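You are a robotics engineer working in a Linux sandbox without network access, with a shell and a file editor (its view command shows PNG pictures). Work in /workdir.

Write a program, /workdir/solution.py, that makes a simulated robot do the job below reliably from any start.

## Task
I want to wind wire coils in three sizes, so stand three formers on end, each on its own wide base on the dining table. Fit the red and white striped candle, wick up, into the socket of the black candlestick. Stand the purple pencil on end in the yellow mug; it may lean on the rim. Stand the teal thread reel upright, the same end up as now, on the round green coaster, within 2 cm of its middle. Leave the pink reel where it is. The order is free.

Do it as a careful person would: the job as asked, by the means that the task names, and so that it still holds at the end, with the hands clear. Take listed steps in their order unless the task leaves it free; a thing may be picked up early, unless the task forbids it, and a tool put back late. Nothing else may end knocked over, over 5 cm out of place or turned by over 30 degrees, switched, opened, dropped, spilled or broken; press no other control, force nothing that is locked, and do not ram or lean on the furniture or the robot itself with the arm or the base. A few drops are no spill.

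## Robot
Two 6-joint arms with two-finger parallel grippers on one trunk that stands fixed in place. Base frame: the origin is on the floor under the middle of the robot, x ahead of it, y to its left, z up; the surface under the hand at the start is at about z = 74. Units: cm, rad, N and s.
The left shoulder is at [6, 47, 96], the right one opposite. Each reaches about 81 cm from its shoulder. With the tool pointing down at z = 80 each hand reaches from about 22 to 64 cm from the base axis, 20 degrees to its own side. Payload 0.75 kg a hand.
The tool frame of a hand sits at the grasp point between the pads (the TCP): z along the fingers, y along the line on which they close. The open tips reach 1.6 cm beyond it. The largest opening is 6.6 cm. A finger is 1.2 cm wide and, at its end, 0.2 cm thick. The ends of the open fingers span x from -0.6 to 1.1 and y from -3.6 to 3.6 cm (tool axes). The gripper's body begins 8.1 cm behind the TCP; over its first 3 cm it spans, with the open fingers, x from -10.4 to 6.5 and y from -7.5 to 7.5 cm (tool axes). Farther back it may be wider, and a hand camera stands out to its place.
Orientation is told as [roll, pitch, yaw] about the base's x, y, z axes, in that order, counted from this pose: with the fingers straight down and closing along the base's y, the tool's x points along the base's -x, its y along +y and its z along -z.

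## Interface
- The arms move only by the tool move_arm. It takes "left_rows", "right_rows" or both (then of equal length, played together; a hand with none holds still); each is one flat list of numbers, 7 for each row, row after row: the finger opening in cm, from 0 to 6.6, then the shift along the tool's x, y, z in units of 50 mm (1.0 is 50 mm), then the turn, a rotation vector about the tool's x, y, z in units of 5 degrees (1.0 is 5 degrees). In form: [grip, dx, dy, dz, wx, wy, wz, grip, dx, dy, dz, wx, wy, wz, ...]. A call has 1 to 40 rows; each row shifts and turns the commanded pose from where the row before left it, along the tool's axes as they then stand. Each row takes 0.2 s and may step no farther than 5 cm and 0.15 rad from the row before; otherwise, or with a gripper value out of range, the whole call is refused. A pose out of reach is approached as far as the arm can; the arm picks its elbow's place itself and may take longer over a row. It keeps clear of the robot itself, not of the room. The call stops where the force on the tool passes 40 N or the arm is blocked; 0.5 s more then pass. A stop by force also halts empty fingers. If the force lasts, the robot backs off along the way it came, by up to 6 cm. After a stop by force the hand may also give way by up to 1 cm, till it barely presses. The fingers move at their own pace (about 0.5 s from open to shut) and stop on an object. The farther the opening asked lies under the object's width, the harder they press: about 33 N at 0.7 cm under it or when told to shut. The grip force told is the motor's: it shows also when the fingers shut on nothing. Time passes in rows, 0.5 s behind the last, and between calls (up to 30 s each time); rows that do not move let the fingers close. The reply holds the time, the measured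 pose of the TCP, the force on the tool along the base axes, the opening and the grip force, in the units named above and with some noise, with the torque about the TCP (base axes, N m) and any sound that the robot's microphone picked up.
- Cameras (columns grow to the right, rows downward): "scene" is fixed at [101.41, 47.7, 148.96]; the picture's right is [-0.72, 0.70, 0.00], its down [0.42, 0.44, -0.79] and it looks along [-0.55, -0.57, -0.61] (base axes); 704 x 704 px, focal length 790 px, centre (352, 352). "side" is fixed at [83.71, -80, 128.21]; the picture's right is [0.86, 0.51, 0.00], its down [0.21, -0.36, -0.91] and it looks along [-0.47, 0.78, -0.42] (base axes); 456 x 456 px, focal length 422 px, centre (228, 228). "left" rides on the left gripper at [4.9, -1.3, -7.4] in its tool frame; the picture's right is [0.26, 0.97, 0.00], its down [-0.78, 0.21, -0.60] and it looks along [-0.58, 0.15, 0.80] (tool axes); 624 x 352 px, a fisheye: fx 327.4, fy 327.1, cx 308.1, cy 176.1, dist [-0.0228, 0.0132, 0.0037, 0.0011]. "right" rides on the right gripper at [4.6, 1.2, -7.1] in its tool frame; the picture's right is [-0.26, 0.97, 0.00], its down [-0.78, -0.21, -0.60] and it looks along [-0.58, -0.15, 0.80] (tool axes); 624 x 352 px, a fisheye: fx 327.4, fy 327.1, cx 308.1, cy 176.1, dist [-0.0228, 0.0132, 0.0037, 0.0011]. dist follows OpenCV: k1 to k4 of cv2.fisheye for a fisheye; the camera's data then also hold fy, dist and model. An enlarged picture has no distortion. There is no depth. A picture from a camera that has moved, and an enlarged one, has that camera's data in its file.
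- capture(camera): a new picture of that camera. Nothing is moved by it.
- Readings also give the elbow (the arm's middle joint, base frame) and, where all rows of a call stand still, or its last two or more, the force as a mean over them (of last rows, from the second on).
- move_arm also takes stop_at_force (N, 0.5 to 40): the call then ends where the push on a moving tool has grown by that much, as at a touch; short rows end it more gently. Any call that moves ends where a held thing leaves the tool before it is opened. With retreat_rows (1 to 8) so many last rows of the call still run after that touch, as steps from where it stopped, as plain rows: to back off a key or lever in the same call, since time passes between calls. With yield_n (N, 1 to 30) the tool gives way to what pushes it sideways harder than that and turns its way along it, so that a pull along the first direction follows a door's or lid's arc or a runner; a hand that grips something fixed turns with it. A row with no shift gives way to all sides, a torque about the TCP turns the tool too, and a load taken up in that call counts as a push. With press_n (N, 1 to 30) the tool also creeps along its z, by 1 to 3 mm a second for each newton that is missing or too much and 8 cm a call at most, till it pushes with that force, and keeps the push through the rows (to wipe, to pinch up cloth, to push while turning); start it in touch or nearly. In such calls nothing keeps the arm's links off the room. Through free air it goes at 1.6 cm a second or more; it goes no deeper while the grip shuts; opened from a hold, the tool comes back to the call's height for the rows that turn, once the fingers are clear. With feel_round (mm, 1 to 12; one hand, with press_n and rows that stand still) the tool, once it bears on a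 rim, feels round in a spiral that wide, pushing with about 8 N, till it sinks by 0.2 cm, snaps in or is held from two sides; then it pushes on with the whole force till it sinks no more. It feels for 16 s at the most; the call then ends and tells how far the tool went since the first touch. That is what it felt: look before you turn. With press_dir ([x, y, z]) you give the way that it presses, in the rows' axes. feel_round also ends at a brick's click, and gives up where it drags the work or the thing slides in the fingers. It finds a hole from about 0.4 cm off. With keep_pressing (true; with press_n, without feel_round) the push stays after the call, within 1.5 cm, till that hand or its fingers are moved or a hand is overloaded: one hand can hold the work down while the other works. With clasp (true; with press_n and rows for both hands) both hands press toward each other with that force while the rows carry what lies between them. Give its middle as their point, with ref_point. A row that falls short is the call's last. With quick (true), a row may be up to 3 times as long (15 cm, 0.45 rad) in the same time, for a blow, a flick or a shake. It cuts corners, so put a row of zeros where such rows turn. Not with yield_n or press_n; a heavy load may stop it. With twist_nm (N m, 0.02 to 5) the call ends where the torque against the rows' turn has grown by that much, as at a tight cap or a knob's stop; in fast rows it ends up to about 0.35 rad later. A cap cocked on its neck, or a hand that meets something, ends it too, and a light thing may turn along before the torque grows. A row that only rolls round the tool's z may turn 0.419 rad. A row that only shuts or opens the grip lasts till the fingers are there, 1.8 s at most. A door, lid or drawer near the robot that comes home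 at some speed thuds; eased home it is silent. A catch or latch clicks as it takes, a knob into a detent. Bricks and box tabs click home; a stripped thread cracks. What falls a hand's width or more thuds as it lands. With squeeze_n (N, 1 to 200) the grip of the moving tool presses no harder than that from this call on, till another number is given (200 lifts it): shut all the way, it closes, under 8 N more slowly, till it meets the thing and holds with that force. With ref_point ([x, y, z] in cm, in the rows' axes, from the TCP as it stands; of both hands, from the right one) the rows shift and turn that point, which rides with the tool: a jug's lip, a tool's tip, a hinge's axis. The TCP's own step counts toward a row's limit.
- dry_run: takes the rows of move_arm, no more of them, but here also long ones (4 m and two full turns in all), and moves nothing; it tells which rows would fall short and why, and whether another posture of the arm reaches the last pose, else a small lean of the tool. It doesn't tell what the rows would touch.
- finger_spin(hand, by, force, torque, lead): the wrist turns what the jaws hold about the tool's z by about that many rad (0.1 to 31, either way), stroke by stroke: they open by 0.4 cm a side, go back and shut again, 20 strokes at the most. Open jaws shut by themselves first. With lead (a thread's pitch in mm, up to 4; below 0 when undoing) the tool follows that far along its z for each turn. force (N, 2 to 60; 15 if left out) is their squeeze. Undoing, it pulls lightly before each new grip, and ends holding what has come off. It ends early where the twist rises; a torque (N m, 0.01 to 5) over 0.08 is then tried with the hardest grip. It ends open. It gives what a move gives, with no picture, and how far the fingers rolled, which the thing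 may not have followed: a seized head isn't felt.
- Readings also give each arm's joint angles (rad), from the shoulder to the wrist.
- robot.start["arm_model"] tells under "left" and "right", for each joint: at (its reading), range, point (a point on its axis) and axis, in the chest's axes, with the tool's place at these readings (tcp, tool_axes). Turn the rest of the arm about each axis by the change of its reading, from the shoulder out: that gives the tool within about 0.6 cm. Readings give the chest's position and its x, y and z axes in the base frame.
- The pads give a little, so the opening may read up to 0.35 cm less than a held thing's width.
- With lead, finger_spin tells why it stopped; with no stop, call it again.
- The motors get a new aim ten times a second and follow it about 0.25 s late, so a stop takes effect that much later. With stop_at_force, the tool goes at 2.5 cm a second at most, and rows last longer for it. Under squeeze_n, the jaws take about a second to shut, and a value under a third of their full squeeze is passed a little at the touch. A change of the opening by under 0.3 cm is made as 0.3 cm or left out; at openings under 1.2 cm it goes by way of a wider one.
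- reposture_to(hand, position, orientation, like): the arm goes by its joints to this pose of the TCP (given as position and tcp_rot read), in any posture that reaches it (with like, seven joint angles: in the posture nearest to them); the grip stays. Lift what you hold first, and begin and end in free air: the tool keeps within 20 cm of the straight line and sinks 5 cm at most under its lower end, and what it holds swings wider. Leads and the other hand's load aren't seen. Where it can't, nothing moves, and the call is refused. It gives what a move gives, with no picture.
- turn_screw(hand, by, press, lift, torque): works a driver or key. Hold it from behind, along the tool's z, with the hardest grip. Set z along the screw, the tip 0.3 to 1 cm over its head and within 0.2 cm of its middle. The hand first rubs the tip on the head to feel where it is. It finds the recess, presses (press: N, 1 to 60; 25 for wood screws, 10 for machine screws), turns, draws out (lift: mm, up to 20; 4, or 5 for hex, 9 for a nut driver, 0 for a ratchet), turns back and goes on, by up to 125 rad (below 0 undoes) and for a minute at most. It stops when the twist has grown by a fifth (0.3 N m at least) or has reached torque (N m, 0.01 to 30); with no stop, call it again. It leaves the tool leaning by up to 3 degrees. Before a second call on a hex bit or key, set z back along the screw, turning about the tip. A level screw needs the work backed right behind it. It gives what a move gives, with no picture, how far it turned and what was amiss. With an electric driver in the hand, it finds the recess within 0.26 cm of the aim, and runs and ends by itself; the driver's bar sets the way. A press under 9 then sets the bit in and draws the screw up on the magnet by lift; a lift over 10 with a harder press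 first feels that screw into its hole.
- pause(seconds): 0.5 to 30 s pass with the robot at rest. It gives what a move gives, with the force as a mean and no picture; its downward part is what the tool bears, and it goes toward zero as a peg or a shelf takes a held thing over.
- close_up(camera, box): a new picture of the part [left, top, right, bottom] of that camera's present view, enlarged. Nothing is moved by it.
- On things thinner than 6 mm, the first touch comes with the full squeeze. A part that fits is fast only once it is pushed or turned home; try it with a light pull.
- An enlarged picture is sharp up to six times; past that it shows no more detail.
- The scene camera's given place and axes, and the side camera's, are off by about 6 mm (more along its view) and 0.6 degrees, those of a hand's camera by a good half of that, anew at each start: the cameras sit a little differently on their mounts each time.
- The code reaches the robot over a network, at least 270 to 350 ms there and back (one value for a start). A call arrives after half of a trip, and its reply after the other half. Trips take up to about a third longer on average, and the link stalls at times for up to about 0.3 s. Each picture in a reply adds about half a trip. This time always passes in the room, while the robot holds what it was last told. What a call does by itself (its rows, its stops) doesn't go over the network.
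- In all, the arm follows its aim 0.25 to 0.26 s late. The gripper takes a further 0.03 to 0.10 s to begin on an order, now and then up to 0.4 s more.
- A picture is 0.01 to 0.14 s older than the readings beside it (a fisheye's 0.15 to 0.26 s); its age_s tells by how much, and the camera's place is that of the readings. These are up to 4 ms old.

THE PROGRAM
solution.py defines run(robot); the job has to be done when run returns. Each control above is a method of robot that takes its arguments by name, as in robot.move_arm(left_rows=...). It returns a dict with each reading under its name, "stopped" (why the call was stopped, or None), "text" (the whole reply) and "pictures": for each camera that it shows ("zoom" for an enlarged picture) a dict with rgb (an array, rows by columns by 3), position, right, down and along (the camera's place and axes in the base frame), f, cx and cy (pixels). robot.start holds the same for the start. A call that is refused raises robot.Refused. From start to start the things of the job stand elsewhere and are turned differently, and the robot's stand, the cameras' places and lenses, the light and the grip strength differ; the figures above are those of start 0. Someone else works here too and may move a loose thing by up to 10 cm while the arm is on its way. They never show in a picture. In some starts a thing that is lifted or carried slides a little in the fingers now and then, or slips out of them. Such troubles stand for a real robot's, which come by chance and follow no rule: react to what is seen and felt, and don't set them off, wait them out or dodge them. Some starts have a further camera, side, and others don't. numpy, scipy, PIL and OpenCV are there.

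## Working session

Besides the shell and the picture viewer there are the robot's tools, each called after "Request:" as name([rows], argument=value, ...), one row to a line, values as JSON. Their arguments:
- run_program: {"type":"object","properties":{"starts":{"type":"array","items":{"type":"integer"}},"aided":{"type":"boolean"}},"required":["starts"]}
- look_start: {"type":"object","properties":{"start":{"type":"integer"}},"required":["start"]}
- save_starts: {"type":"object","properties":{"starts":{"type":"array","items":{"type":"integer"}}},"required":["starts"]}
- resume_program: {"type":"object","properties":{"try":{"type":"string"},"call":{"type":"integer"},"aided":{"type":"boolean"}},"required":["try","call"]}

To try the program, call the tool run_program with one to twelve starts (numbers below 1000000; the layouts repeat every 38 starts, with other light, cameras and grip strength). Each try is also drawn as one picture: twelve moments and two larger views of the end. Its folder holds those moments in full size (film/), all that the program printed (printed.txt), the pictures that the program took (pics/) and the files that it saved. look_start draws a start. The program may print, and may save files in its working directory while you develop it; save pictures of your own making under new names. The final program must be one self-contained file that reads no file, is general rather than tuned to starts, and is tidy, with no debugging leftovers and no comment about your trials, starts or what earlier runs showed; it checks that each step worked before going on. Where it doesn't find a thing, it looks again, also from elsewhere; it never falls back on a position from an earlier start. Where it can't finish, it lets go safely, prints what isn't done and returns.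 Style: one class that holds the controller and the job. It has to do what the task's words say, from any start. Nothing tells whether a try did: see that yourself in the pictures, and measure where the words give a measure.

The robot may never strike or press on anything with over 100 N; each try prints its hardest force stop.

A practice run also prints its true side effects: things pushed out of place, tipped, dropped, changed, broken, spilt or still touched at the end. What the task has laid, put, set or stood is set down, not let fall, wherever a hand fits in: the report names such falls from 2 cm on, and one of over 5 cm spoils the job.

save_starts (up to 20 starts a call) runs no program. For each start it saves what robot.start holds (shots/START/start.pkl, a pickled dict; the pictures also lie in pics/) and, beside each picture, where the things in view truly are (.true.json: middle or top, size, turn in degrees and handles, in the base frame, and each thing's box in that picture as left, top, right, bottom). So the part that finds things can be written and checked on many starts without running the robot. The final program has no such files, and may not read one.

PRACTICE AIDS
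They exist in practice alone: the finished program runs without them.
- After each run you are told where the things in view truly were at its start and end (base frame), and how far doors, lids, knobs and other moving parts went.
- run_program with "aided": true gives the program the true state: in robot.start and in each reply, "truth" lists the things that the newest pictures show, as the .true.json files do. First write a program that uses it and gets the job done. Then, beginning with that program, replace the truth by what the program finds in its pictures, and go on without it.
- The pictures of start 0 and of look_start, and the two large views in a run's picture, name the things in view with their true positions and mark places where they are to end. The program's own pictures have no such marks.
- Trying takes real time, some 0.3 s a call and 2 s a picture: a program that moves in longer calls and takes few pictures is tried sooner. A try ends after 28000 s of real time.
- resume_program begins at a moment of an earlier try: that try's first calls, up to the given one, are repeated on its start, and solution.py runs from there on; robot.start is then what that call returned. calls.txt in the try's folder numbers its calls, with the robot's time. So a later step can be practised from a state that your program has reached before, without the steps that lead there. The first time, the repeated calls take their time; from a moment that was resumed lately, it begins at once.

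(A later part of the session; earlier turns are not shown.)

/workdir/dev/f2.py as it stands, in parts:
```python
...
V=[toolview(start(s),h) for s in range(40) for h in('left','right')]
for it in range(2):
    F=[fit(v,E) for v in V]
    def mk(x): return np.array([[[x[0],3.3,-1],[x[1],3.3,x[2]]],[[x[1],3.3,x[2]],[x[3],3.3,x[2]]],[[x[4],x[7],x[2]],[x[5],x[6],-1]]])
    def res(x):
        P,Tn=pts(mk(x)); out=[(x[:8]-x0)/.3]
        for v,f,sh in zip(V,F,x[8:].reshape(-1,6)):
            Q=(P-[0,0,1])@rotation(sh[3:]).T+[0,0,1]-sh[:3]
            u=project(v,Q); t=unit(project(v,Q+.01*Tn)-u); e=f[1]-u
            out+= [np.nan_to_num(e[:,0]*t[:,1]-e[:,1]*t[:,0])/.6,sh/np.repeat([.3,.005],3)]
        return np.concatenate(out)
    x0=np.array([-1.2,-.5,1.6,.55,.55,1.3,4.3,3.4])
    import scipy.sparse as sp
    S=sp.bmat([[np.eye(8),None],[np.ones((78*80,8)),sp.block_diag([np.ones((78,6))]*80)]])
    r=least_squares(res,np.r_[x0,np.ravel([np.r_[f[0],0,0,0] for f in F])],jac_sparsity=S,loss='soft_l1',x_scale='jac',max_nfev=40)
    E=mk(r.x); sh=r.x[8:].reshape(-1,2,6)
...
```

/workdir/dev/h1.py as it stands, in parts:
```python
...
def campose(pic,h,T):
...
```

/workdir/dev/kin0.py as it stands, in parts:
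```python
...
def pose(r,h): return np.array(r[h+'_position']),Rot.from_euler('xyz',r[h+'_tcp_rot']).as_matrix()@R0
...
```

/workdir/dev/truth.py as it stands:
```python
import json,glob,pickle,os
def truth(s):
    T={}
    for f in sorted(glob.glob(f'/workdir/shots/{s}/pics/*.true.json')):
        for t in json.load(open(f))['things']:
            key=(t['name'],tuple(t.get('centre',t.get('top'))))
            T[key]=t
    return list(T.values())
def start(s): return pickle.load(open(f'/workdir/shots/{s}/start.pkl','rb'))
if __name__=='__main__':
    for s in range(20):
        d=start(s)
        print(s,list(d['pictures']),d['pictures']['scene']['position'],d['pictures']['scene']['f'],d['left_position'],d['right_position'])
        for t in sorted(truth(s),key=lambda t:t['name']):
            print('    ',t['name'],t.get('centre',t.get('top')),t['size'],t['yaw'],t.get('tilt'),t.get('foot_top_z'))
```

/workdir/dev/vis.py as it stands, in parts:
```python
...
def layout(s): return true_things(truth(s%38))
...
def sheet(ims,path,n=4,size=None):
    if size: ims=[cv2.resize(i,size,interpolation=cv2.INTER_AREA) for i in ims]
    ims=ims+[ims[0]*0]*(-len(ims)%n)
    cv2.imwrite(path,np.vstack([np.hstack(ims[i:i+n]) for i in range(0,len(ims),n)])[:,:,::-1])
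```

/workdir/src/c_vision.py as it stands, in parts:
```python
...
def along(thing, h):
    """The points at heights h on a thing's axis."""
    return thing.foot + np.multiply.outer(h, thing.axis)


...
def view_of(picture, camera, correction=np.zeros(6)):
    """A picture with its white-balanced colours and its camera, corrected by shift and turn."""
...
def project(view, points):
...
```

```bash
cd /workdir; export OMP_NUM_THREADS=1; python - <<'EOF'
s=open('dev/f2.py').read()
s=s.replace("def mk(x): return np.array([[[x[0],3.3,-1],[x[1],3.3,x[2]]],[[x[1],3.3,x[2]],[x[3],3.3,x[2]]],[[x[4],x[7],x[2]],[x[5],x[6],-1]]])",
"def mk(x): return np.array([[[x[0],x[3],-1],[x[1],x[3],x[2]]],[[x[1],x[3],x[2]],[x[4],x[3],x[2]]],[[x[4],x[3]+.1,x[2]],[x[5],x[6],-1]]])")
s=s.replace("x0=np.array([-1.2,-.5,1.6,.55,.55,1.3,4.3,3.4])","x0=np.array([-1.0,-.4,1.6,3.3,.7,1.3,4.3,3.4])")
s=s.replace("out+= [np.nan_to_num(e[:,0]*t[:,1]-e[:,1]*t[:,0])/.6,","e=np.nan_to_num(e[:,0]*t[:,1]-e[:,1]*t[:,0])/.6; out+= [e/(1+e*e/4)**.4,")
s=s.replace("jac_sparsity=S,loss='soft_l1',x_scale='jac',max_nfev=40","jac_sparsity=S,x_scale='jac',max_nfev=40,tr_options=dict(atol=1e-10,btol=1e-10)")
s+='''
ims=[]
for v,f in list(zip(V,F))[:8]:
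    im=cv2.resize((230*np.clip(v.rgb,0,1)**.6).astype('u1'),None,fx=2,fy=2)
    for u in f[1]:
        if np.isfinite(u[0]): cv2.circle(im,tuple(np.round((u+.5)*2-.5).astype(int).tolist()),1,(255,0,0),-1)
    ims.append(im[80:480,180:1060])
sheet(ims,'/workdir/out/a.png',2)
'''
open('dev/f2.py','w').write(s)
EOF
time python dev/f2.py
```

```text
[-2.22 -1.34  4.01  4.1  -0.1   1.25  5.22  3.4 ] med px 0.16951380777170785 
mean [[ 0.   -0.07  0.19]
 [ 0.08  0.32  0.15]] 
sd [[0.33 0.25 0.4 ]
 [0.36 0.25 0.43]] [[0.22 0.23 0.17]
 [0.26 0.24 0.3 ]] found [28 29 34 47 51 52 53 56]
true pos mean [[ 4.92 -1.47 -7.21]
 [ 4.88  1.56 -7.21]]
[-2.63 -1.67  4.69  4.3  -0.36  1.21  5.49  3.4 ] med px 0.1740898486494891 
mean [[ 0.01 -0.12  0.25]
 [ 0.09  0.38  0.18]] 
sd [[0.34 0.26 0.4 ]
 [0.36 0.25 0.42]] [[0.34 0.3  0.18]
 [0.28 0.31 0.24]] found [30 38 45 46 46 47 52 55]
true pos mean [[ 4.94 -1.52 -7.15]
 [ 4.9   1.62 -7.18]]
real	0m31.374s
user	0m26.846s
sys	0m5.036s
```

```bash
cd /workdir; export OMP_NUM_THREADS=1; sed -i 's|out=\[(x\[:8\]-x0)/.3\]|out=[(x[:8]-x0)/[.3,.3,.3,.001,.3,.3,.3,.3]]|; s/for it in range(2):/for it in range(3):/' dev/f2.py; time python dev/f2.py
```

```text
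[-0.68 -0.18  1.88  3.3   0.82  1.6   3.97  3.4 ] med px 0.2029470832112503 
mean [[-0.06  0.2   0.25]
 [ 0.03  0.04  0.2 ]] 
sd [[0.27 0.21 0.32]
 [0.29 0.2  0.33]] [[0.21 0.24 0.16]
 [0.27 0.23 0.29]] found [28 29 34 47 51 52 53 56]
true pos mean [[ 4.87 -1.2  -7.15]
 [ 4.84  1.28 -7.16]]
[-0.69 -0.18  1.89  3.3   0.82  1.6   3.98  3.4 ] med px 0.18959335510973613 
mean [[-0.05  0.2   0.26]
 [ 0.03  0.05  0.2 ]] 
sd [[0.28 0.21 0.33]
 [0.3  0.19 0.34]] [[0.24 0.22 0.19]
 [0.23 0.24 0.25]] found [34 37 43 51 57 57 57 58]
true pos mean [[ 4.87 -1.2  -7.14]
 [ 4.84  1.29 -7.16]]
[-0.69 -0.18  1.9   3.3   0.81  1.6   3.98  3.4 ] med px 0.18818309227347882 
mean [[-0.06  0.2   0.27]
 [ 0.04  0.06  0.19]] 
sd [[0.28 0.21 0.34]
 [0.3  0.2  0.34]] [[0.23 0.23 0.17]
 [0.25 0.23 0.25]] found [34 38 43 52 56 57 57 57]
true pos mean [[ 4.87 -1.2  -7.13]
 [ 4.84  1.3  -7.17]]
real	0m47.456s
user	0m36.904s
sys	0m9.839s
```

View /workdir/out/a.png

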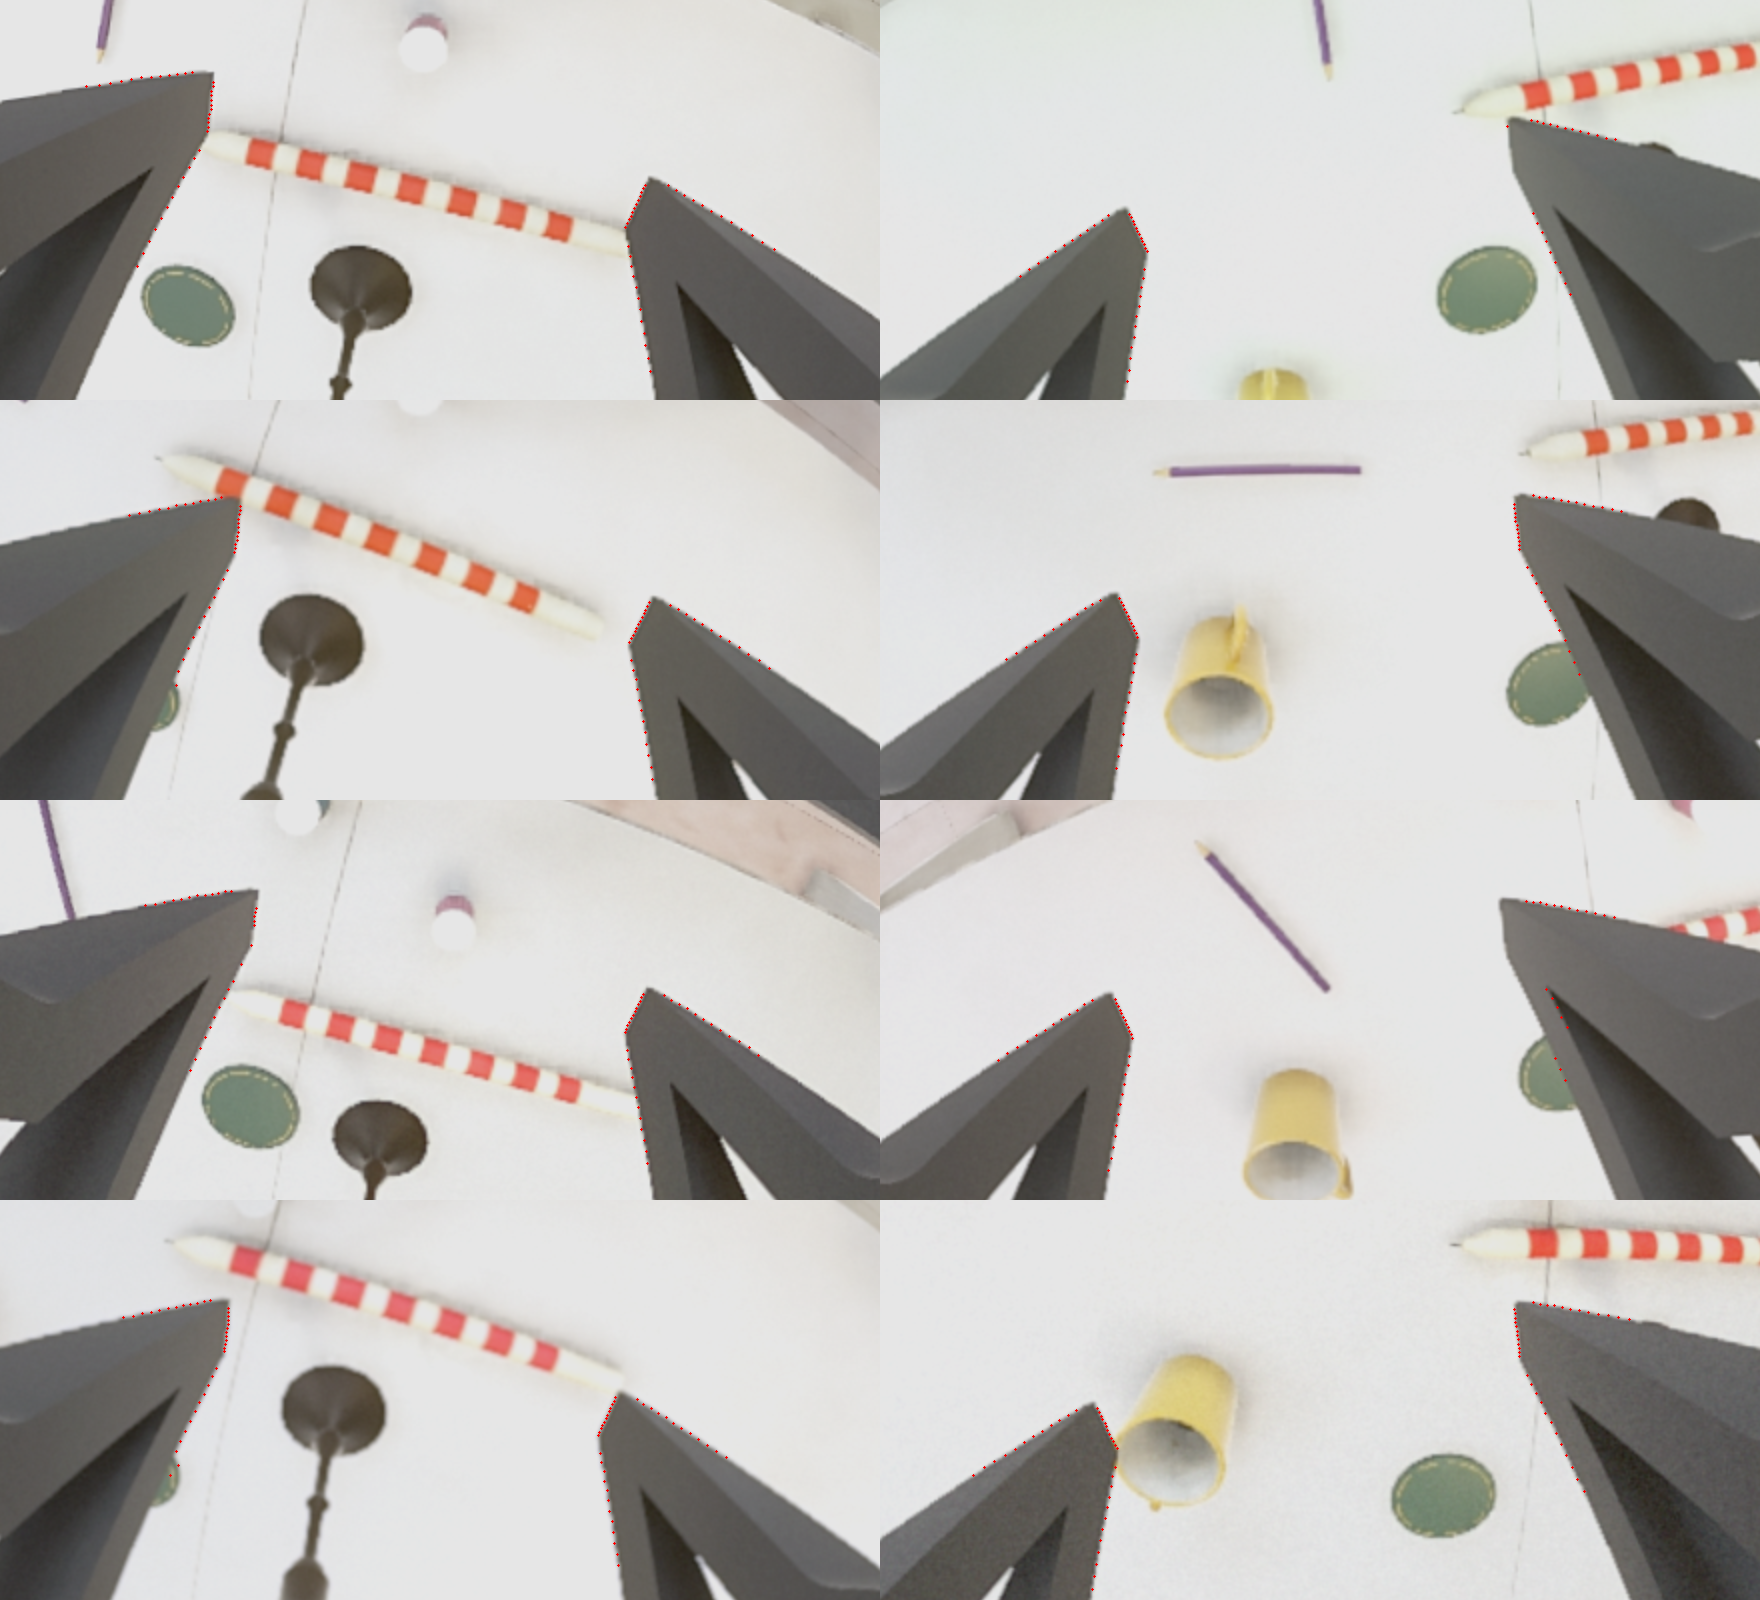

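```bash
cd /workdir; export OMP_NUM_THREADS=1; cat > dev/s1.py <<'EOF'
from h1 import *
ims=[]
X1,Z0,Z1,Y=17.0,79,83.3,60
for s,cam in ((0,'scene'),(13,'scene'),(5,'side'),(3,'side')):
    pic=start(s)['pictures'][cam]; c=campose(pic,cam,layout(s)); v=view_of(pic,cam,c[0]); k=800/v.size[0]
    im=cv2.resize((255*(pic['rgb']/255)**.6).astype('u1'),(800,800))
    def line(a,b,col=(255,0,0)):
        u=np.round((project(v,np.linspace(a,b,40))+.5)*k-.5).astype(int)
        for w in u: cv2.circle(im,tuple(w.tolist()),1,col,-1)
    for z in (Z0,Z1):
        line([X1,-Y,z],[X1,Y,z])
        for y in(-Y,Y): line([X1,y,z],[-17,y,z])
    line([-17,-Y,Z1],[-17,Y,Z1]); line([-10,0,Z1],[-10,0,130],(0,255,0))
    ims.append(im)
sheet(ims,'/workdir/out/a.png',2)
EOF
python dev/s1.py
```

```text
(no output)
```

View /workdir/out/a.png

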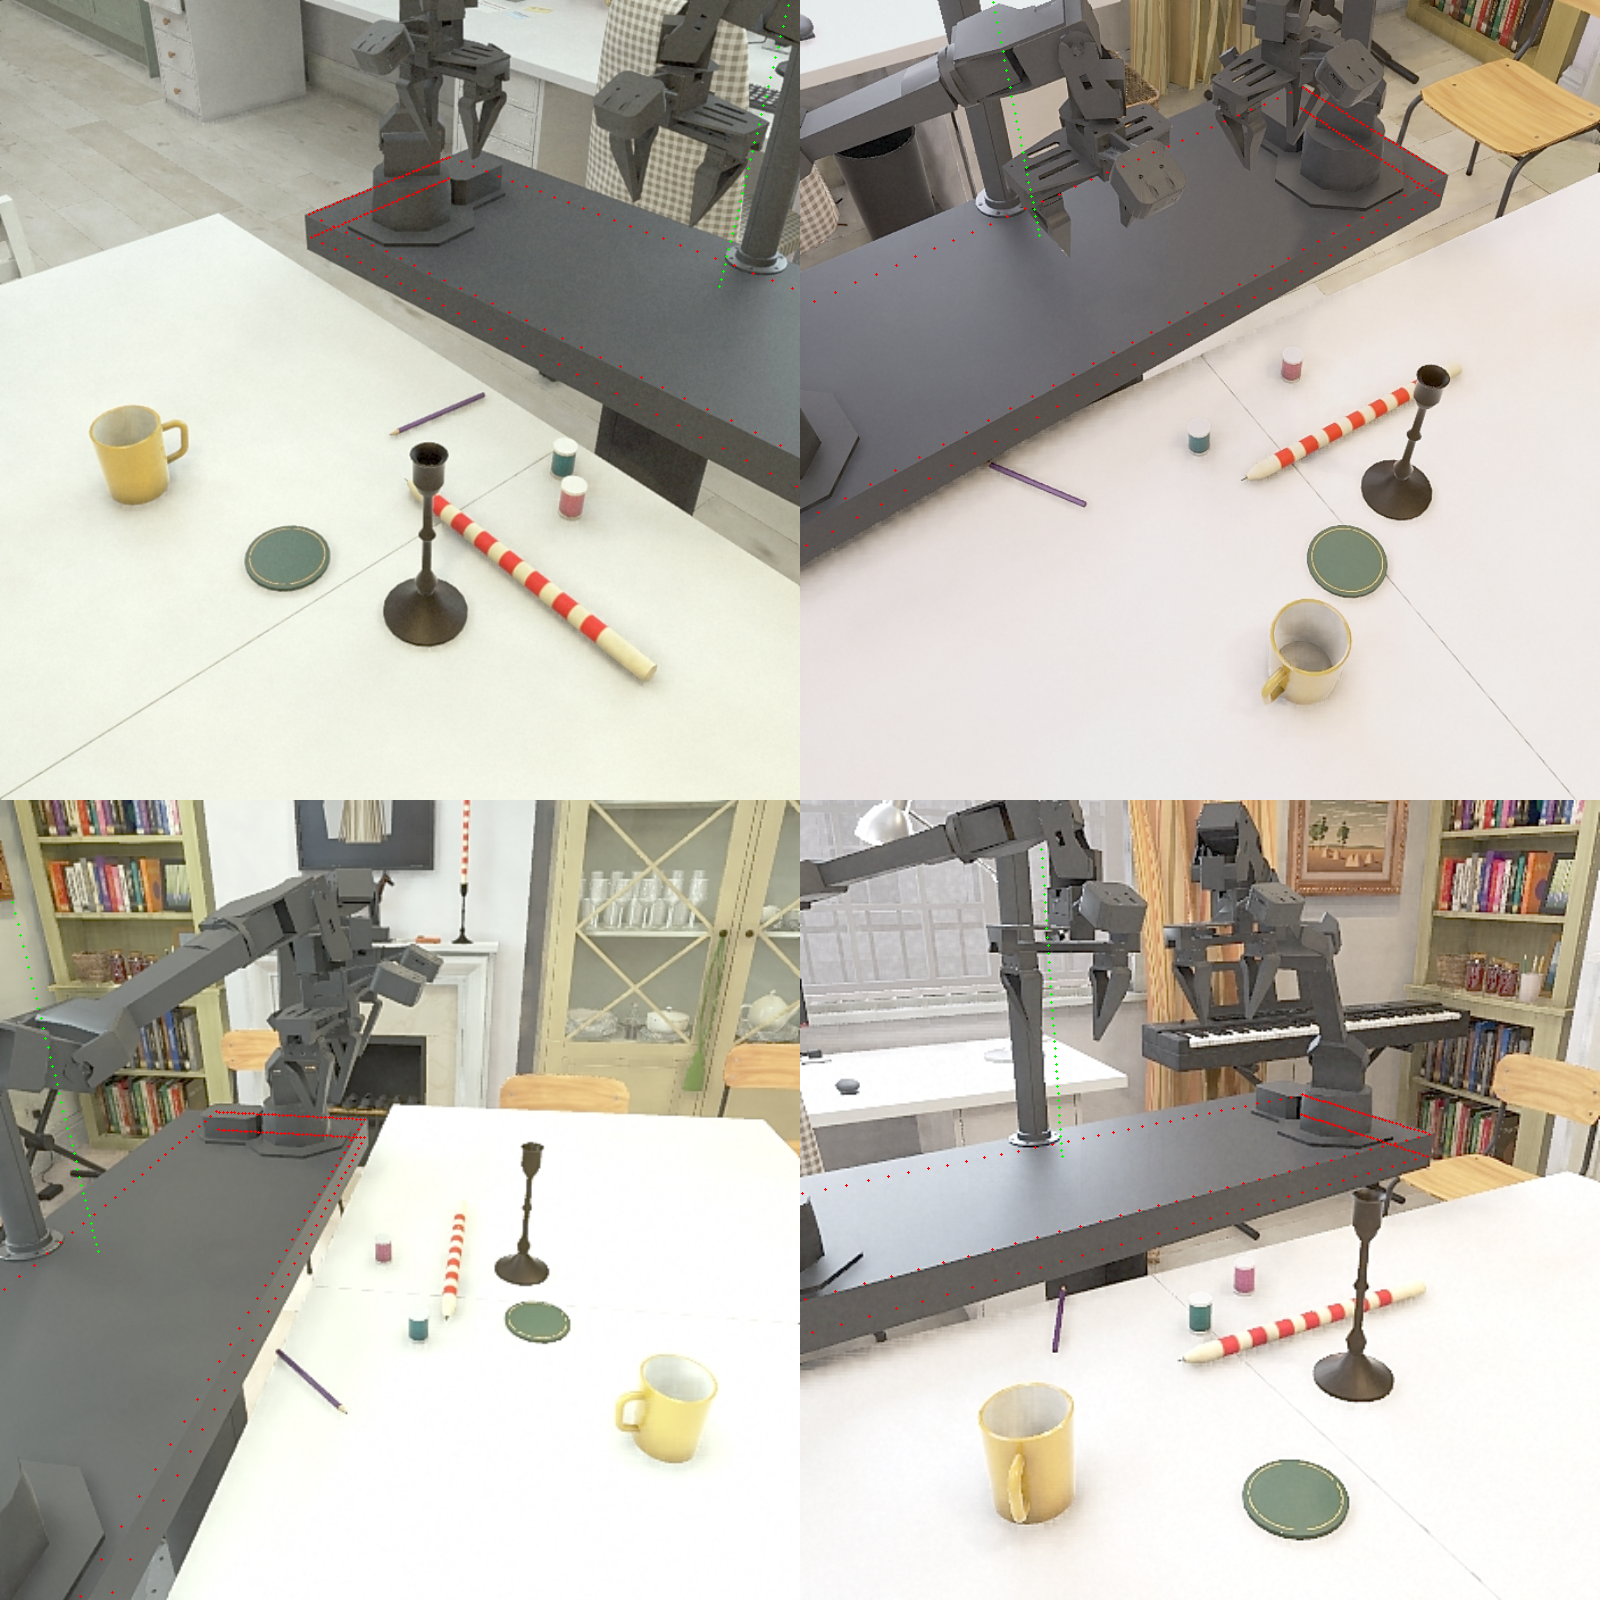

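```bash
cd /workdir; export OMP_NUM_THREADS=1; cat > dev/h3.py <<'EOF'
from vis import *
import kin0
for run in ('004_start8','003_start0'):
    L=pickle.load(open(f'/workdir/runs/{run}/log.pkl','rb')); r=L[0][2]; M={}; o=[]
    for e in L:
        if 'left_position' in e[2]: r=e[2]
        for h in ('left','right'):
            if h in e[2].get('pictures',{}):
                p,R=kin0.pose(r,h); c=e[2]['pictures'][h]['position']
                M.setdefault(h,R.T@(c-p)); o.append(c-p-R@M[h])
    print(np.array(o).T)
EOF
python dev/h3.py; sed -n 1,12p runs/004_start8/calls.txt | cut -c1-200
```

```text
[[ 0.    0.    0.03  0.03  0.03  0.02 -0.03  0.01  0.02 -0.03  0.01 -0.    0.02 -0.02 -0.    0.03  0.04  0.   -0.02  0.02  0.    0.   -0.01 -0.04 -0.   -0.01  0.01 -0.02  0.01  0.  ]
 [ 0.   -0.    0.03 -0.01 -0.01 -0.04 -0.05 -0.   -0.01 -0.02 -0.01  0.01  0.02 -0.04  0.02 -0.02 -0.02 -0.04 -0.02 -0.02 -0.03  0.02 -0.    0.02 -0.    0.02  0.    0.03 -0.01 -0.01]
 [ 0.    0.   -0.02  0.   -0.04  0.01 -0.   -0.02 -0.01 -0.    0.01 -0.02 -0.05 -0.04 -0.02 -0.03 -0.   -0.    0.   -0.03 -0.01 -0.02  0.01  0.02  0.    0.01  0.03  0.02  0.04  0.01]]
[[ 0.    0.   -0.02  0.01]
 [ 0.    0.    0.01  0.02]
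 [-0.    0.    0.01 -0.02]]
1 8.6 s move_arm
2 18.6 s move_arm
3 18.9 s capture
4 24.1 s move_arm
5 24.5 s capture
6 33.5 s move_arm
7 36.6 s move_arm
8 36.9 s capture
9 45.9 s move_arm
10 47.9 s move_arm
11 48.2 s capture
12 55.0 s move_arm
```

```bash
cd /workdir; mkdir -p old; cp -r src old/src1; rm src/*; cat > src/a_head.py <<'EOF'
"""Stand a candle in its candlestick, a pencil in a mug and a thread reel on a coaster.

Every thing of the job is a solid of revolution, found by fitting its outline to the edges
in a picture. One adjustment over all such sightings gives the things' poses together with
the errors of the cameras and of the arms' joints. Lengths are in cm, angles in rad.
"""
from itertools import product
from types import SimpleNamespace as Record

import cv2
import numpy as np
from scipy.ndimage import maximum_filter1d, uniform_filter1d
from scipy.spatial.transform import Rotation

AHEAD, LEFT, UP = np.eye(3)

EOF
cat > src/b_consts.py <<'EOF'
# ---------------------------------------------------------------------------- the things

# What goes where, in the order of the work: the holder, the heights of its floor and its rim,
# how far the thing is leant as it is set down, and how far aside and askew it may then be.
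JOBS = {
    'teal reel': Record(holder='coaster', floor=0.6, rim=0.6, lean=0, aside=0.6, askew=0.06),
    'pencil': Record(holder='mug', floor=0.4, rim=9.25, lean=0.22, aside=0.8, askew=0.1),
    'candle': Record(holder='candlestick', floor=19.2, rim=22.2, lean=0, aside=0.15, askew=0.02),
}

# Profiles, from the foot on: height along the axis, radius, colour up to the next entry.
STRIPE = 3.89
PROFILES = {
    'candlestick': [(h, r, 'black') for h, r in (
        (0, 0), (0.01, 4.45), (0.5, 4.46), (1.84, 1.99), (3.52, 0.78), (5.0, 1.18), (6.5, 0.485),
        (11.0, 0.485), (11.7, 0.885), (12.52, 0.485), (17.0, 0.485), (17.8, 1.055), (18.86, 1.4),
        (18.87, 1.48), (21.64, 1.48), (22.1, 1.78), (22.11, 0))],
    'mug': [(0, 0, ''), (0.01, 3.7, 'yellow'), (9.24, 4.06, 'yellow'), (9.25, 3.69, ''),
            (0.41, 3.3, ''), (0.4, 0, '')],
    'coaster': [(0, 0, ''), (0.01, 4.74, 'green'), (0.59, 4.76, 'green'), (0.6, 0, '')],
    'candle': [(0, 0, ''), (0.01, 1.0, ''),
               *((h + STRIPE * i, 1.077, colour) for i in range(7)
                 for h, colour in ((5.915, 'red'), (8.065, ''))),
               (33.9, 1.05, ''), (36, 0.4, ''), (36.01, 0, '')],
    'pencil': [(0, 0, 'purple'), (0.01, 0.375, 'purple'), (14.39, 0.375, ''), (15.7, 0.1, ''),
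               (15.71, 0, '')],
    **{f'{colour} reel': [(0, 0, ''), (0.01, 1.5, ''), (0.45, 1.5, ''), (0.46, 1.4, colour),
                          (4.04, 1.4, ''), (4.05, 1.5, ''), (4.49, 1.5, ''), (4.5, 0, '')]
       for colour in ('teal', 'pink')},
}
RODS = ('candle', 'pencil')

# Hue (degrees), saturation and value ranges, after balancing the table to white.
COLOURS = {
    'red': ((-22, 27), (0.55, 1), (0.3, 9)),
    'pink': ((-35, 14), (0.25, 0.66), (0.3, 0.9)),
    'purple': ((250, 345), (0.11, 1), (0.1, 0.75)),
    'teal': ((143, 215), (0.14, 1), (0.07, 0.6)),
    'green': ((75, 178), (0.07, 0.6), (0.08, 0.7)),
    'yellow': ((24, 62), (0.25, 1), (0.45, 9)),
    'black': ((-15, 70), (0.16, 1), (0, 0.36)),
    'cream': ((20, 80), (0.09, 0.62), (0.45, 9)),
    'pale': ((0, 360), (0, 0.45), (0.62, 9)),
}

# ---------------------------------------------------------------------------- the robot

SHOULDERS = {'left': np.array([6.0, 47, 96]), 'right': np.array([6.0, -47, 96])}
UPPER_ARM, FOREARM, HAND = 30.594, 30.0, 19.97
JOINT_AXES = np.array([UP, LEFT, LEFT, UP, LEFT, UP])
# The joints' ranges in use; they keep the elbow and the wrist bent.
LOWEST = np.array([-2.2, -0.7, 0.25, -2.92, 0.22, -2.92])
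HIGHEST = np.array([2.2, 1.39, 2.6, 2.92, 2.15, 2.92])
# How far a joint's aim has to lead it, at the least, before friction lets it follow.
SLACK = np.array([0.0025, 0.012, 0.004, 0.003, 0.004, 0.003])
PARKED = np.array([0, -0.25, 1.6, 0, 1.6, 0])
FINGERS_DOWN = np.diag([-1.0, 1, -1])
SHELF = np.array([[-25, -60, 78.3], [18, 60, 83.3]])
OPEN, TIP = 6.6, 1.6
# Outline of an open finger as its hand's camera sees it, in tool axes.
FINGER = np.array([[-1.0, 3.3, -1.3], [-0.49, 3.3, TIP], [0.5, 3.3, TIP], [0.5, 3.4, TIP],
                   [1.29, 3.98, -1.3]])
# Balls (x, y, z, radius) that cover a finger, with y counted from its pad, and the gripper's body.
FINGER_BALLS = np.array([[x * side, y, z, r] for side in (-1, 1) for x, y, z, r in (
    (0.3, 0.1, 1.3, 0.4), (0.3, 0.3, 0, 0.8), (0.5, 0.5, -1.6, 1.2), (0.9, 0.9, -3.8, 1.8),
    (1.2, 1.2, -6.5, 2.5))])
BODY_BALLS = np.array([*([0, y, -9.5, 2.9] for y in (-6, -3, 0, 3, 6)), [4.9, 0, -8.5, 2.8],
                       [-5, 0, -12, 3.3], [-8.6, 0, -12, 4.4], [0, 0, -13, 3.9], [0, 0, -17, 4]])
# Expected errors of a fixed camera (shift, turn) and of an arm (joints, shoulder, tool, camera).
CAMERA_ERRORS = np.repeat([0.45, 0.007], 3)
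ARM_ERRORS = np.array([0.02, 0.006, 0.01, 0.06, 0.05, 0.06, 1, 0.3, 0.3, 0.6, 0.6, 0.6,
                       0.004, 0.004, 0.004])


EOF
cat > src/c_geometry.py <<'EOF'
# ---------------------------------------------------------------------------- geometry

def shape_of(profile):
    """A profile as arrays; its centre is the middle of its coloured part."""
    heights, radii, colours = (np.array(column) for column in zip(*profile))
    coloured = colours[:-1] != ''
    return Record(h=heights, r=radii, colour=max(colours), coloured=coloured,
                  length=heights.max(), radius=radii.max(),
                  centre=(heights[:-1][coloured].min() + heights[1:][coloured].max()) / 2)


SHAPES = {name: shape_of(profile) for name, profile in PROFILES.items()}


def length(v):
    return np.sqrt((v * v).sum(-1))


def unit(v):
    return v / np.maximum(length(v), 1e-12)[..., None]


def heading(angle):
    return np.stack([np.cos(angle), np.sin(angle), np.zeros_like(angle)], -1)


def circle(count):
    return np.linspace(0, 2 * np.pi, count, endpoint=False)


def rotation(vector):
    angle = length(vector)[..., None, None]
    cross = np.cross(np.eye(3), unit(vector)[..., None, :])
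    return np.eye(3) + np.sin(angle) * cross + (1 - np.cos(angle)) * cross @ cross


def frame(turn, origin):
    """Rotations and origins as homogeneous matrices."""
    frames = np.zeros((*np.broadcast_shapes(turn.shape[:-2], origin.shape[:-1]), 4, 4))
    frames[..., :3, :3], frames[..., :3, 3], frames[..., 3, 3] = turn, origin, 1
    return frames


def turned(frames, vectors):
    return (frames[..., :3, :3] @ vectors[..., None])[..., 0]


def placed(frames, points):
    return turned(frames, points) + frames[..., :3, 3]


def shifted(frames, shifts):
    return frame(frames[..., :3, :3], frames[..., :3, 3] + shifts)


def thing_at(name, centre, axis):
    return Record(name=name, shape=SHAPES[name], centre=centre, axis=unit(axis))


def thing_on(name, foot, axis):
    return thing_at(name, foot + SHAPES[name].centre * unit(axis), axis)


def carried(frames, thing):
    return thing_at(thing.name, placed(frames, thing.centre), turned(frames, thing.axis))


def along(thing, h):
    """The points at heights h on a thing's axis."""
    return thing.centre + np.multiply.outer(np.subtract(h, thing.shape.centre), thing.axis)


def rest_height(shape, upright):
    """How high a thing's centre is when it stands or lies."""
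    return shape.centre if upright else 0.97 * shape.radius


def cylinder_gap(points, a, b, radius):
    """Distance of points from the cylinder between a and b; negative inside."""
    offset = points - (a + b) / 2
    h = np.abs((offset * unit(b - a)).sum(-1))
    side, end = np.sqrt(np.abs(length(offset) ** 2 - h * h)) - radius, h - length(b - a) / 2
    return np.where((side > 0) & (end > 0), np.hypot(side, end), np.maximum(side, end))


def climb(score, dimensions, stages, rng):
    """Search at random, from zero on and in ever smaller steps, for the highest score."""
    best = np.zeros((1, dimensions))
    for size, count in stages:
        steps = size * rng.normal(size=(count, dimensions))
        trials = np.vstack([best, best[rng.integers(len(best), size=count)] + steps])
        best = trials[np.argsort(-score(trials))[:1 + count // 40]]
    return best[0]


EOF
cat > src/d_vision.py <<'EOF'
# ---------------------------------------------------------------------------- pictures

def view_of(picture, correction):
    """A picture with its colours balanced and its camera moved by the correction."""
    rgb = picture['rgb'].astype(np.float32) / 255
    pixels = rgb[::4, ::4].reshape(-1, 3)
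    pale = pixels[(pixels.max(1) > 0.5) & (pixels.min(1) > 0.72 * pixels.max(1))]
    if len(pale) > 0.08 * len(pixels):
        rgb /= np.median(pale[pale.sum(1) >= np.median(pale.sum(1))], axis=0)
    axes = Rotation.from_matrix([picture['right'], picture['down'], picture['along']])
    return Record(rgb=rgb, size=np.array(rgb.shape[1::-1]),
                  hsv=cv2.cvtColor(cv2.GaussianBlur(rgb, (0, 0), 0.7), cv2.COLOR_RGB2HSV),
                  eye=placed(correction, np.array(picture['position'])),
                  axes=turned(correction, axes.as_matrix()),
                  f=np.array([picture['f'], picture.get('fy', picture['f'])]),
                  centre=np.array([picture['cx'], picture['cy']]) - 0.5,
                  dist=picture['dist'] if picture.get('model') == 'fisheye' else None)


def colour_mask(view, colour):
    (h0, h1), (s0, s1), (v0, v1) = COLOURS[colour]
    hue, saturation, value = cv2.split(view.hsv)
    return (((hue - h0) % 360 <= h1 - h0) & (saturation >= s0) & (saturation <= s1)
            & (value >= v0) & (value <= v1)).astype(np.float32)


def project(view, points):
    local = (points - view.eye) @ view.axes.T
    plane = local[..., :2] / np.maximum(local[..., 2:], 1e-3)
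    if view.dist is not None:
        angle = np.arctan(length(plane))[..., None]
        plane = unit(plane) * angle * np.polyval([*view.dist[::-1], 1], angle ** 2)
    return view.centre + view.f * plane


def in_picture(view, pixels):
    return np.all((pixels >= 4) & (pixels <= view.size - 5), axis=-1)


def sample(image, pixels):
    """Image values at a two-dimensional array of pixels; zero outside the picture."""
    grid = np.clip(pixels, -9, 9999).astype(np.float32)
    return cv2.remap(image, grid[..., 0], grid[..., 1], cv2.INTER_LINEAR)


def first_hit(thing, eye, targets):
    """For rays from the eye through the targets (at 1): depth and segment of the first hit."""
    shape = thing.shape
    start, rays = eye - along(thing, 0), targets - eye
    h0, dh = start @ thing.axis, (rays @ thing.axis)[:, None]
    slope = np.diff(shape.r) / np.diff(shape.h)
    r0, dr = shape.r[:-1] + slope * (h0 - shape.h[:-1]), slope * dh
    a = (rays ** 2).sum(1)[:, None] - dh ** 2 - dr ** 2
    b = (rays @ start)[:, None] - h0 * dh - r0 * dr
    square = b ** 2 - a * (start @ start - h0 ** 2 - r0 ** 2)
    depth = (np.multiply.outer([-1, 1], np.sqrt(np.abs(square))) - b) / a
    share = (h0 + depth * dh - shape.h[:-1]) / np.diff(shape.h)
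    depth = np.where((square >= 0) & (share >= 0) & (share <= 1) & (depth > 0), depth, np.inf)
    return depth.min(axis=(0, 2)), depth.min(0).argmin(1)


def shows_colour(thing, eye, targets):
    depth, segment = first_hit(thing, eye, targets)
    return np.isfinite(depth) & thing.shape.coloured[segment]


def in_sight(view, points, others):
    """Which points lie in the picture and behind none of the other things."""
    return np.all([in_picture(view, project(view, points)),
                   *(first_hit(other, view.eye, points)[0] > 0.995 for other in others)], axis=0)


def outline(thing, eye, step):
    """Points that bound a thing's colour as seen from the eye, with their outward normals.

    The third result tells which of them lie on a flank rather than on a ring.
    """
    shape, to_eye = thing.shape, eye - along(thing, 0)
    side = unit(np.cross(thing.axis, to_eye))
    front = np.cross(side, thing.axis)
    points, tangents, flank = [], [], []
    for h, r in zip(shape.h, shape.r):
        angle = circle(int(2 * np.pi * r / step))[:, None]
        points.append(along(thing, h) + r * (np.cos(angle) * front + np.sin(angle) * side))
        tangents.append(np.cos(angle) * side - np.sin(angle) * front)
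        flank += [False] * len(angle)
    for i, sign in product(np.flatnonzero(shape.coloured), (-1, 1)):
        dh, dr = shape.h[i + 1] - shape.h[i], shape.r[i + 1] - shape.r[i]
        cosine = (shape.r[i] + dr / dh * (to_eye @ thing.axis - shape.h[i])) / (to_eye @ front)
        if abs(cosine) < 1:
            out = cosine * front + sign * np.sqrt(1 - cosine ** 2) * side
            line = unit(dh * thing.axis + dr * out)
            steps = np.arange(step / 2, np.hypot(dh, dr), step)[:, None]
            points.append(along(thing, shape.h[i]) + shape.r[i] * out + steps * line)
            tangents.append(np.tile(line, (len(steps), 1)))
            flank += [True] * len(steps)
    points = np.vstack(points)
    normals = unit(np.cross(np.vstack(tangents), points - eye))
    sense = (shows_colour(thing, eye, points - 0.003 * normals).astype(int)
             - shows_colour(thing, eye, points + 0.003 * normals))
    keep = sense != 0
    return points[keep], (normals * sense[:, None])[keep], np.array(flank)[keep]


def match_colour(view, mask, guess, shift, turn, others, rng):
    """Move the guess, by about shift and turn or by whole stripes, onto its colour."""
    shape, eye = guess.shape, view.eye
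    sight = unit(guess.centre - eye)
    side = unit(np.cross(guess.axis, sight))
    scatter = 2 * (np.outer(np.arange(600), [0.7549, 0.5698]) % 1) - 1
    probes = (along(guess, np.linspace(0, shape.length, 600))
              + (1.2 * shape.radius + 0.3) * scatter @ [side, np.cross(sight, side)])
    depth, segment = first_hit(guess, eye, probes)
    hit = np.isfinite(depth)
    probes[hit] = eye + (probes[hit] - eye) * depth[hit, None]
    weights = np.where(hit & shape.coloured[segment], 1.0, np.where(hit, -1.0, -0.5))
    bare = colour_mask(view, 'pale') * (1 - mask)
    shown = in_sight(view, probes, others)
    pivot = probes[shown].mean(0) if shown.any() else guess.centre

    def moves(trials):
        turns = rotation(turn * trials[..., 3:])
        return frame(turns, pivot - turns @ pivot + shift * trials[..., :3])

    def cover(frames):
        pixels = project(view, placed(frames[:, None], probes))
        score = sample(mask, pixels) @ weights - 0.3 * sample(bare, pixels) @ (weights > 0)
        return score / max((weights > 0).sum(), 1)

    move = moves(climb(lambda trials: cover(moves(trials)) - 0.01 * length(trials) ** 2, 6,
                       [(0.6, 500), (0.25, 250), (0.1, 200), (0.04, 150)], rng))
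    stripes = np.arange(-2, 3)
    slides = move @ shifted(np.eye(4), np.outer(STRIPE * stripes, guess.axis))
    return carried(slides[np.argmax(cover(slides) - 0.025 * np.abs(stripes))], guess)


def find_edges(view, mask, pixels, normals, reach, sheen):
    """How far along each normal the thing ends, to a fraction of a pixel; nan if nowhere.

    An edge counts if the thing's colour shows within sheen pixels inside it and not outside.
    """
    offsets = np.arange(-reach - sheen - 2, reach + 5.1, 0.5)
    lines = pixels[:, None] + offsets[:, None] * normals[:, None]
    coloured = uniform_filter1d(sample(mask, lines), 4, axis=1)
    inner = maximum_filter1d(coloured, 2 * sheen + 1, axis=1, origin=sheen)
    colours = sample(view.rgb, lines)
    change = np.roll(colours, -2, axis=1) - np.roll(colours, 2, axis=1)
    strength = length(change) * inner * (1 - np.roll(coloured, -6, axis=1))
    score = np.where(np.abs(offsets) <= reach, strength * (1 - 0.4 * np.abs(offsets) / reach), -1)
    rows, coarse = np.arange(len(pixels))[:, None], score.argmax(1)[:, None]
    window = coarse + np.arange(-5, 6)
    slope = (np.diff(colours[rows, window], axis=1) * unit(change[rows, coarse])).sum(2)
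    weight = np.maximum(slope - 0.4 * slope.max(1, keepdims=True), 0) + 1e-9
    edge = (weight * (offsets[window][:, 1:] - 0.25)).sum(1) / weight.sum(1)
    clear = strength[rows, coarse][:, 0] > 0.07
    return np.where(clear & in_picture(view, pixels + edge[:, None] * normals), edge, np.nan)


def measure(view, guess, shift, turn, others, rng):
    """Fit a thing's outline near a guess that is good to about shift and turn.

    Gives a sighting: the fitted thing, the information on its centre and axis, and the share
    of its outline that the picture supports. Gives None where the thing does not show.
    """
    shape, eye = guess.shape, view.eye
    mask = colour_mask(view, shape.colour)
    thing = matched = match_colour(view, mask, guess, shift, turn, others, rng)
    pixel = length(thing.centre - eye) / view.f[0]
    noise = np.hypot(0.35 * pixel, 0.008 + 0.005 * shape.radius)
    # Blur and facets make rings and flanks look a little larger or smaller than they are.
    swell = np.hypot(0.4 * pixel, [0.01, 0.02])
    prior = np.r_[np.full(3, 1 / shift), np.full(3, 1 / turn), 1 / swell] ** 2
    for reach in (0.4, 0.25, 0.12, 0.06, 0.06):
        points, normals, flank = outline(thing, eye, max(1.5 * pixel, 0.07))
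        shown = in_sight(view, points, others)
        if shown.sum() < 15:
            return None
        points, normals, flank = points[shown], normals[shown], flank[shown]
        pixels = project(view, points)
        stretch = (project(view, points + 0.01 * normals) - pixels) / 0.01
        gaps = find_edges(view, mask, pixels, unit(stretch), int(reach / pixel) + 3,
                          int(min(0.2 * shape.radius, 0.4) / pixel) + 3) / length(stretch)
        found, gaps = np.isfinite(gaps), np.nan_to_num(gaps)
        jacobian = np.column_stack([
            normals, np.cross(np.cross(points - thing.centre, normals), thing.axis),
            ~flank, flank])
        pull = np.r_[matched.centre - thing.centre, guess.axis - thing.axis, 0, 0]
        step = np.zeros(8)
        for tolerance in np.geomspace(max(reach / 2, noise), max(reach / 8, noise), 4):
            misfit = np.abs(gaps - jacobian @ step)
            weights = found / (1 + (misfit / (2 * tolerance)) ** 2) ** 2 / (3 * noise) ** 2
            normal = jacobian.T @ (weights[:, None] * jacobian)
            step = np.linalg.solve(normal + np.diag(prior),
                                   jacobian.T @ (weights * gaps) + prior * pull)
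        thing = thing_at(thing.name, thing.centre + step[:3], thing.axis + step[3:6])
    agree = found & (misfit < 2.5 * noise)
    if agree.mean() < 0.33 or agree.sum() < max(12, 0.12 * len(shown)):
        return None
    information = normal[:6, :6] - normal[:6, 6:] @ np.linalg.solve(
        normal[6:, 6:] + np.diag(prior[6:]), normal[6:, :6])
    view.__dict__.setdefault('dbg', []).append((pixels, agree, found))  # DEV
    return Record(thing=thing, information=information, support=agree.mean(), shown=shown.mean())


def facing(view, rod):
    """Area of cream that speaks for a rod's ends lying this way round rather than the other."""
    shape = rod.shape
    side = unit(np.cross(rod.axis, rod.centre - view.eye))
    probes = (along(rod, np.arange(-3, shape.length + 3, 0.1))[:, None]
              + np.arange(-shape.radius, shape.radius, 0.1)[:, None] * side)
    cream = sample(colour_mask(view, 'cream'), project(view, probes)).ravel()
    this, other = (np.isfinite(first_hit(way, view.eye, probes.reshape(-1, 3))[0])
                   for way in (rod, thing_at(rod.name, rod.centre, -rod.axis)))
    return 0.01 * (cream[this].sum() - cream[other].sum())


def guesses_on_table(view, name, level):
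    """Poses on the table at which patches of the thing's colour show, the likeliest first."""
    shape, cell = SHAPES[name], 0.25
    height = 1.0 if name == 'candlestick' else rest_height(shape, name not in RODS)
    x, y = np.meshgrid(np.arange(5, 100, cell), np.arange(-120, 120, cell))
    grid = np.dstack([x, y, np.full_like(x, level + height)])
    plan = (sample(colour_mask(view, shape.colour), project(view, grid)) > 0.4).astype(np.uint8)
    bridge = 17 if name in (*RODS, 'mug') else 5
    plan = cv2.morphologyEx(plan, cv2.MORPH_CLOSE, np.ones((bridge, bridge), np.uint8))
    if name == 'candlestick':
        plan = cv2.morphologyEx(plan, cv2.MORPH_OPEN, np.ones((11, 11), np.uint8))
    _, labels, stats, _ = cv2.connectedComponentsWithStats(plan)
    expected = 2 * shape.radius * (shape.length if name in RODS else 1.8 * shape.radius)
    oddness = np.abs(np.log(stats[1:, cv2.CC_STAT_AREA] * cell ** 2 / expected))
    for label in [i + 1 for i in np.argsort(oddness)[:6] if oddness[i] < 2.2]:
        patch = grid[labels == label]
        centre = patch.mean(0)
        axes = [np.linalg.svd(patch - centre, full_matrices=False)[2][0] if name in RODS else UP]
        if name == 'teal reel':
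            axes += list(heading(circle(12)[:6]))
        for axis in axes:
            yield thing_at(name, centre + (rest_height(shape, axis[2] > 0.7) - height) * UP, axis)


def find_fingers(view, rng):
    """How far a hand's camera sits from its given place, from a view (in tool axes) of the
    open fingers. Gives None where they do not stand out."""
    points, normals = [], []
    for side, edge in product((1, -1), (0, 1, 3)):
        a, b = FINGER[edge:edge + 2] * [1, side, 1]
        points.append(np.linspace(a, b, 14)[1:-1])
        normals.append(side * unit(np.cross(points[-1] - view.eye, b - a)))
    points, normals = np.vstack(points), np.vstack(normals)
    light = np.clip(cv2.GaussianBlur(view.rgb.max(2), (0, 0), 1), 0.3, 0.7) / 0.4

    def contrast(shifts):
        seen = points - shifts[:, None]
        return np.mean([sample(light, project(view, seen + reach * normals))
                        - sample(light, project(view, seen - reach * normals))
                        for reach in (0.03, 0.1, 0.3)], axis=(0, 2))

    shift = climb(contrast, 3, [(0.4, 900), (0.2, 400), (0.1, 300), (0.04, 200), (0.015, 200)], rng)
    return shift if contrast(shift[None])[0] > 0.75 else None


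EOF
cat > src/e_arm.py <<'EOF'
# ---------------------------------------------------------------------------- the arms

def arm_at(hand, joints, errors=np.zeros(15)):
    """Shoulder, elbow, wrist and tool frame of an arm with these errors."""
    angles = (joints + errors[..., :6])[..., None] * JOINT_AXES
    waist, raised, bent, rolled, pitched, spun = np.moveaxis(rotation(angles), -3, 0)
    upper = waist @ raised
    lower = upper @ bent
    tool = lower @ rolled @ pitched @ spun
    shoulder = SHOULDERS[hand] + errors[..., 6:9]
    elbow = shoulder + UPPER_ARM * upper[..., 2]
    wrist = elbow + FOREARM * lower[..., 2]
    return Record(shoulder=shoulder, elbow=elbow, wrist=wrist,
                  tool=frame(tool, wrist + turned(tool, HAND * UP + errors[..., 9:12])))


def joints_for(hand, tool, errors=np.zeros(15)):
    """The joints that give these tool frames; the elbow comes out straight beyond the reach."""
    reach = placed(tool, -HAND * UP - errors[9:12]) - SHOULDERS[hand] - errors[6:9]
    cosine = (length(reach) ** 2 - UPPER_ARM ** 2 - FOREARM ** 2) / (2 * UPPER_ARM * FOREARM)
    bend = np.arccos(np.clip(cosine, -1, 1))
    waist = np.arctan2(reach[..., 1], reach[..., 0])
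    raised = (np.arctan2(length(reach[..., :2]), reach[..., 2])
              - np.arctan2(FOREARM * np.sin(bend), UPPER_ARM + FOREARM * np.cos(bend)))
    wrist = (rotation(np.multiply.outer(-raised - bend, LEFT))
             @ rotation(np.multiply.outer(-waist, UP)) @ tool[..., :3, :3])
    return np.stack([waist, raised, bend, np.arctan2(wrist[..., 1, 2], wrist[..., 0, 2]),
                     np.arccos(np.clip(wrist[..., 2, 2], -1, 1)),
                     np.arctan2(wrist[..., 2, 1], -wrist[..., 2, 0])], -1) - errors[:6]


def strain(joints):
    """How awkward postures are; very large beyond the joints' ranges."""
    margin = np.minimum(joints - LOWEST, HIGHEST - joints)
    near = np.maximum(1 - margin / [0.3, 0.1, 0.4, 0.4, 0.35, 0.3], 0)
    return ((near ** 2).sum(-1) + 0.03 * (joints[..., 3] ** 2 + joints[..., 5] ** 2)
            + BARRED * (margin.min(-1) < 0))


def read_tool(reply, hand):
    """A hand's tool frame as the robot reads it."""
    turn = Rotation.from_euler('xyz', reply[f'{hand}_tcp_rot']).as_matrix() @ FINGERS_DOWN
    return frame(turn, np.array(reply[f'{hand}_position']))


def hand_balls(opening):
    """Balls that cover the gripper's body and then its fingers, in tool axes."""
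    finger = FINGER_BALLS + [0, opening / 2, 0, 0]
    return np.vstack([BODY_BALLS, finger, finger * [1, -1, 1, 1]])


EOF
cat >> src/b_consts.py <<'EOF'
EOF
python - <<'EOF'
s=open('/workdir/src/b_consts.py').read().rstrip('\n')
s+="\n# The cost of a move that cannot be made.\nBARRED = 1000.0\n\n\n"
open('/workdir/src/b_consts.py','w').write(s)
EOF
```

```text
(no output)
```

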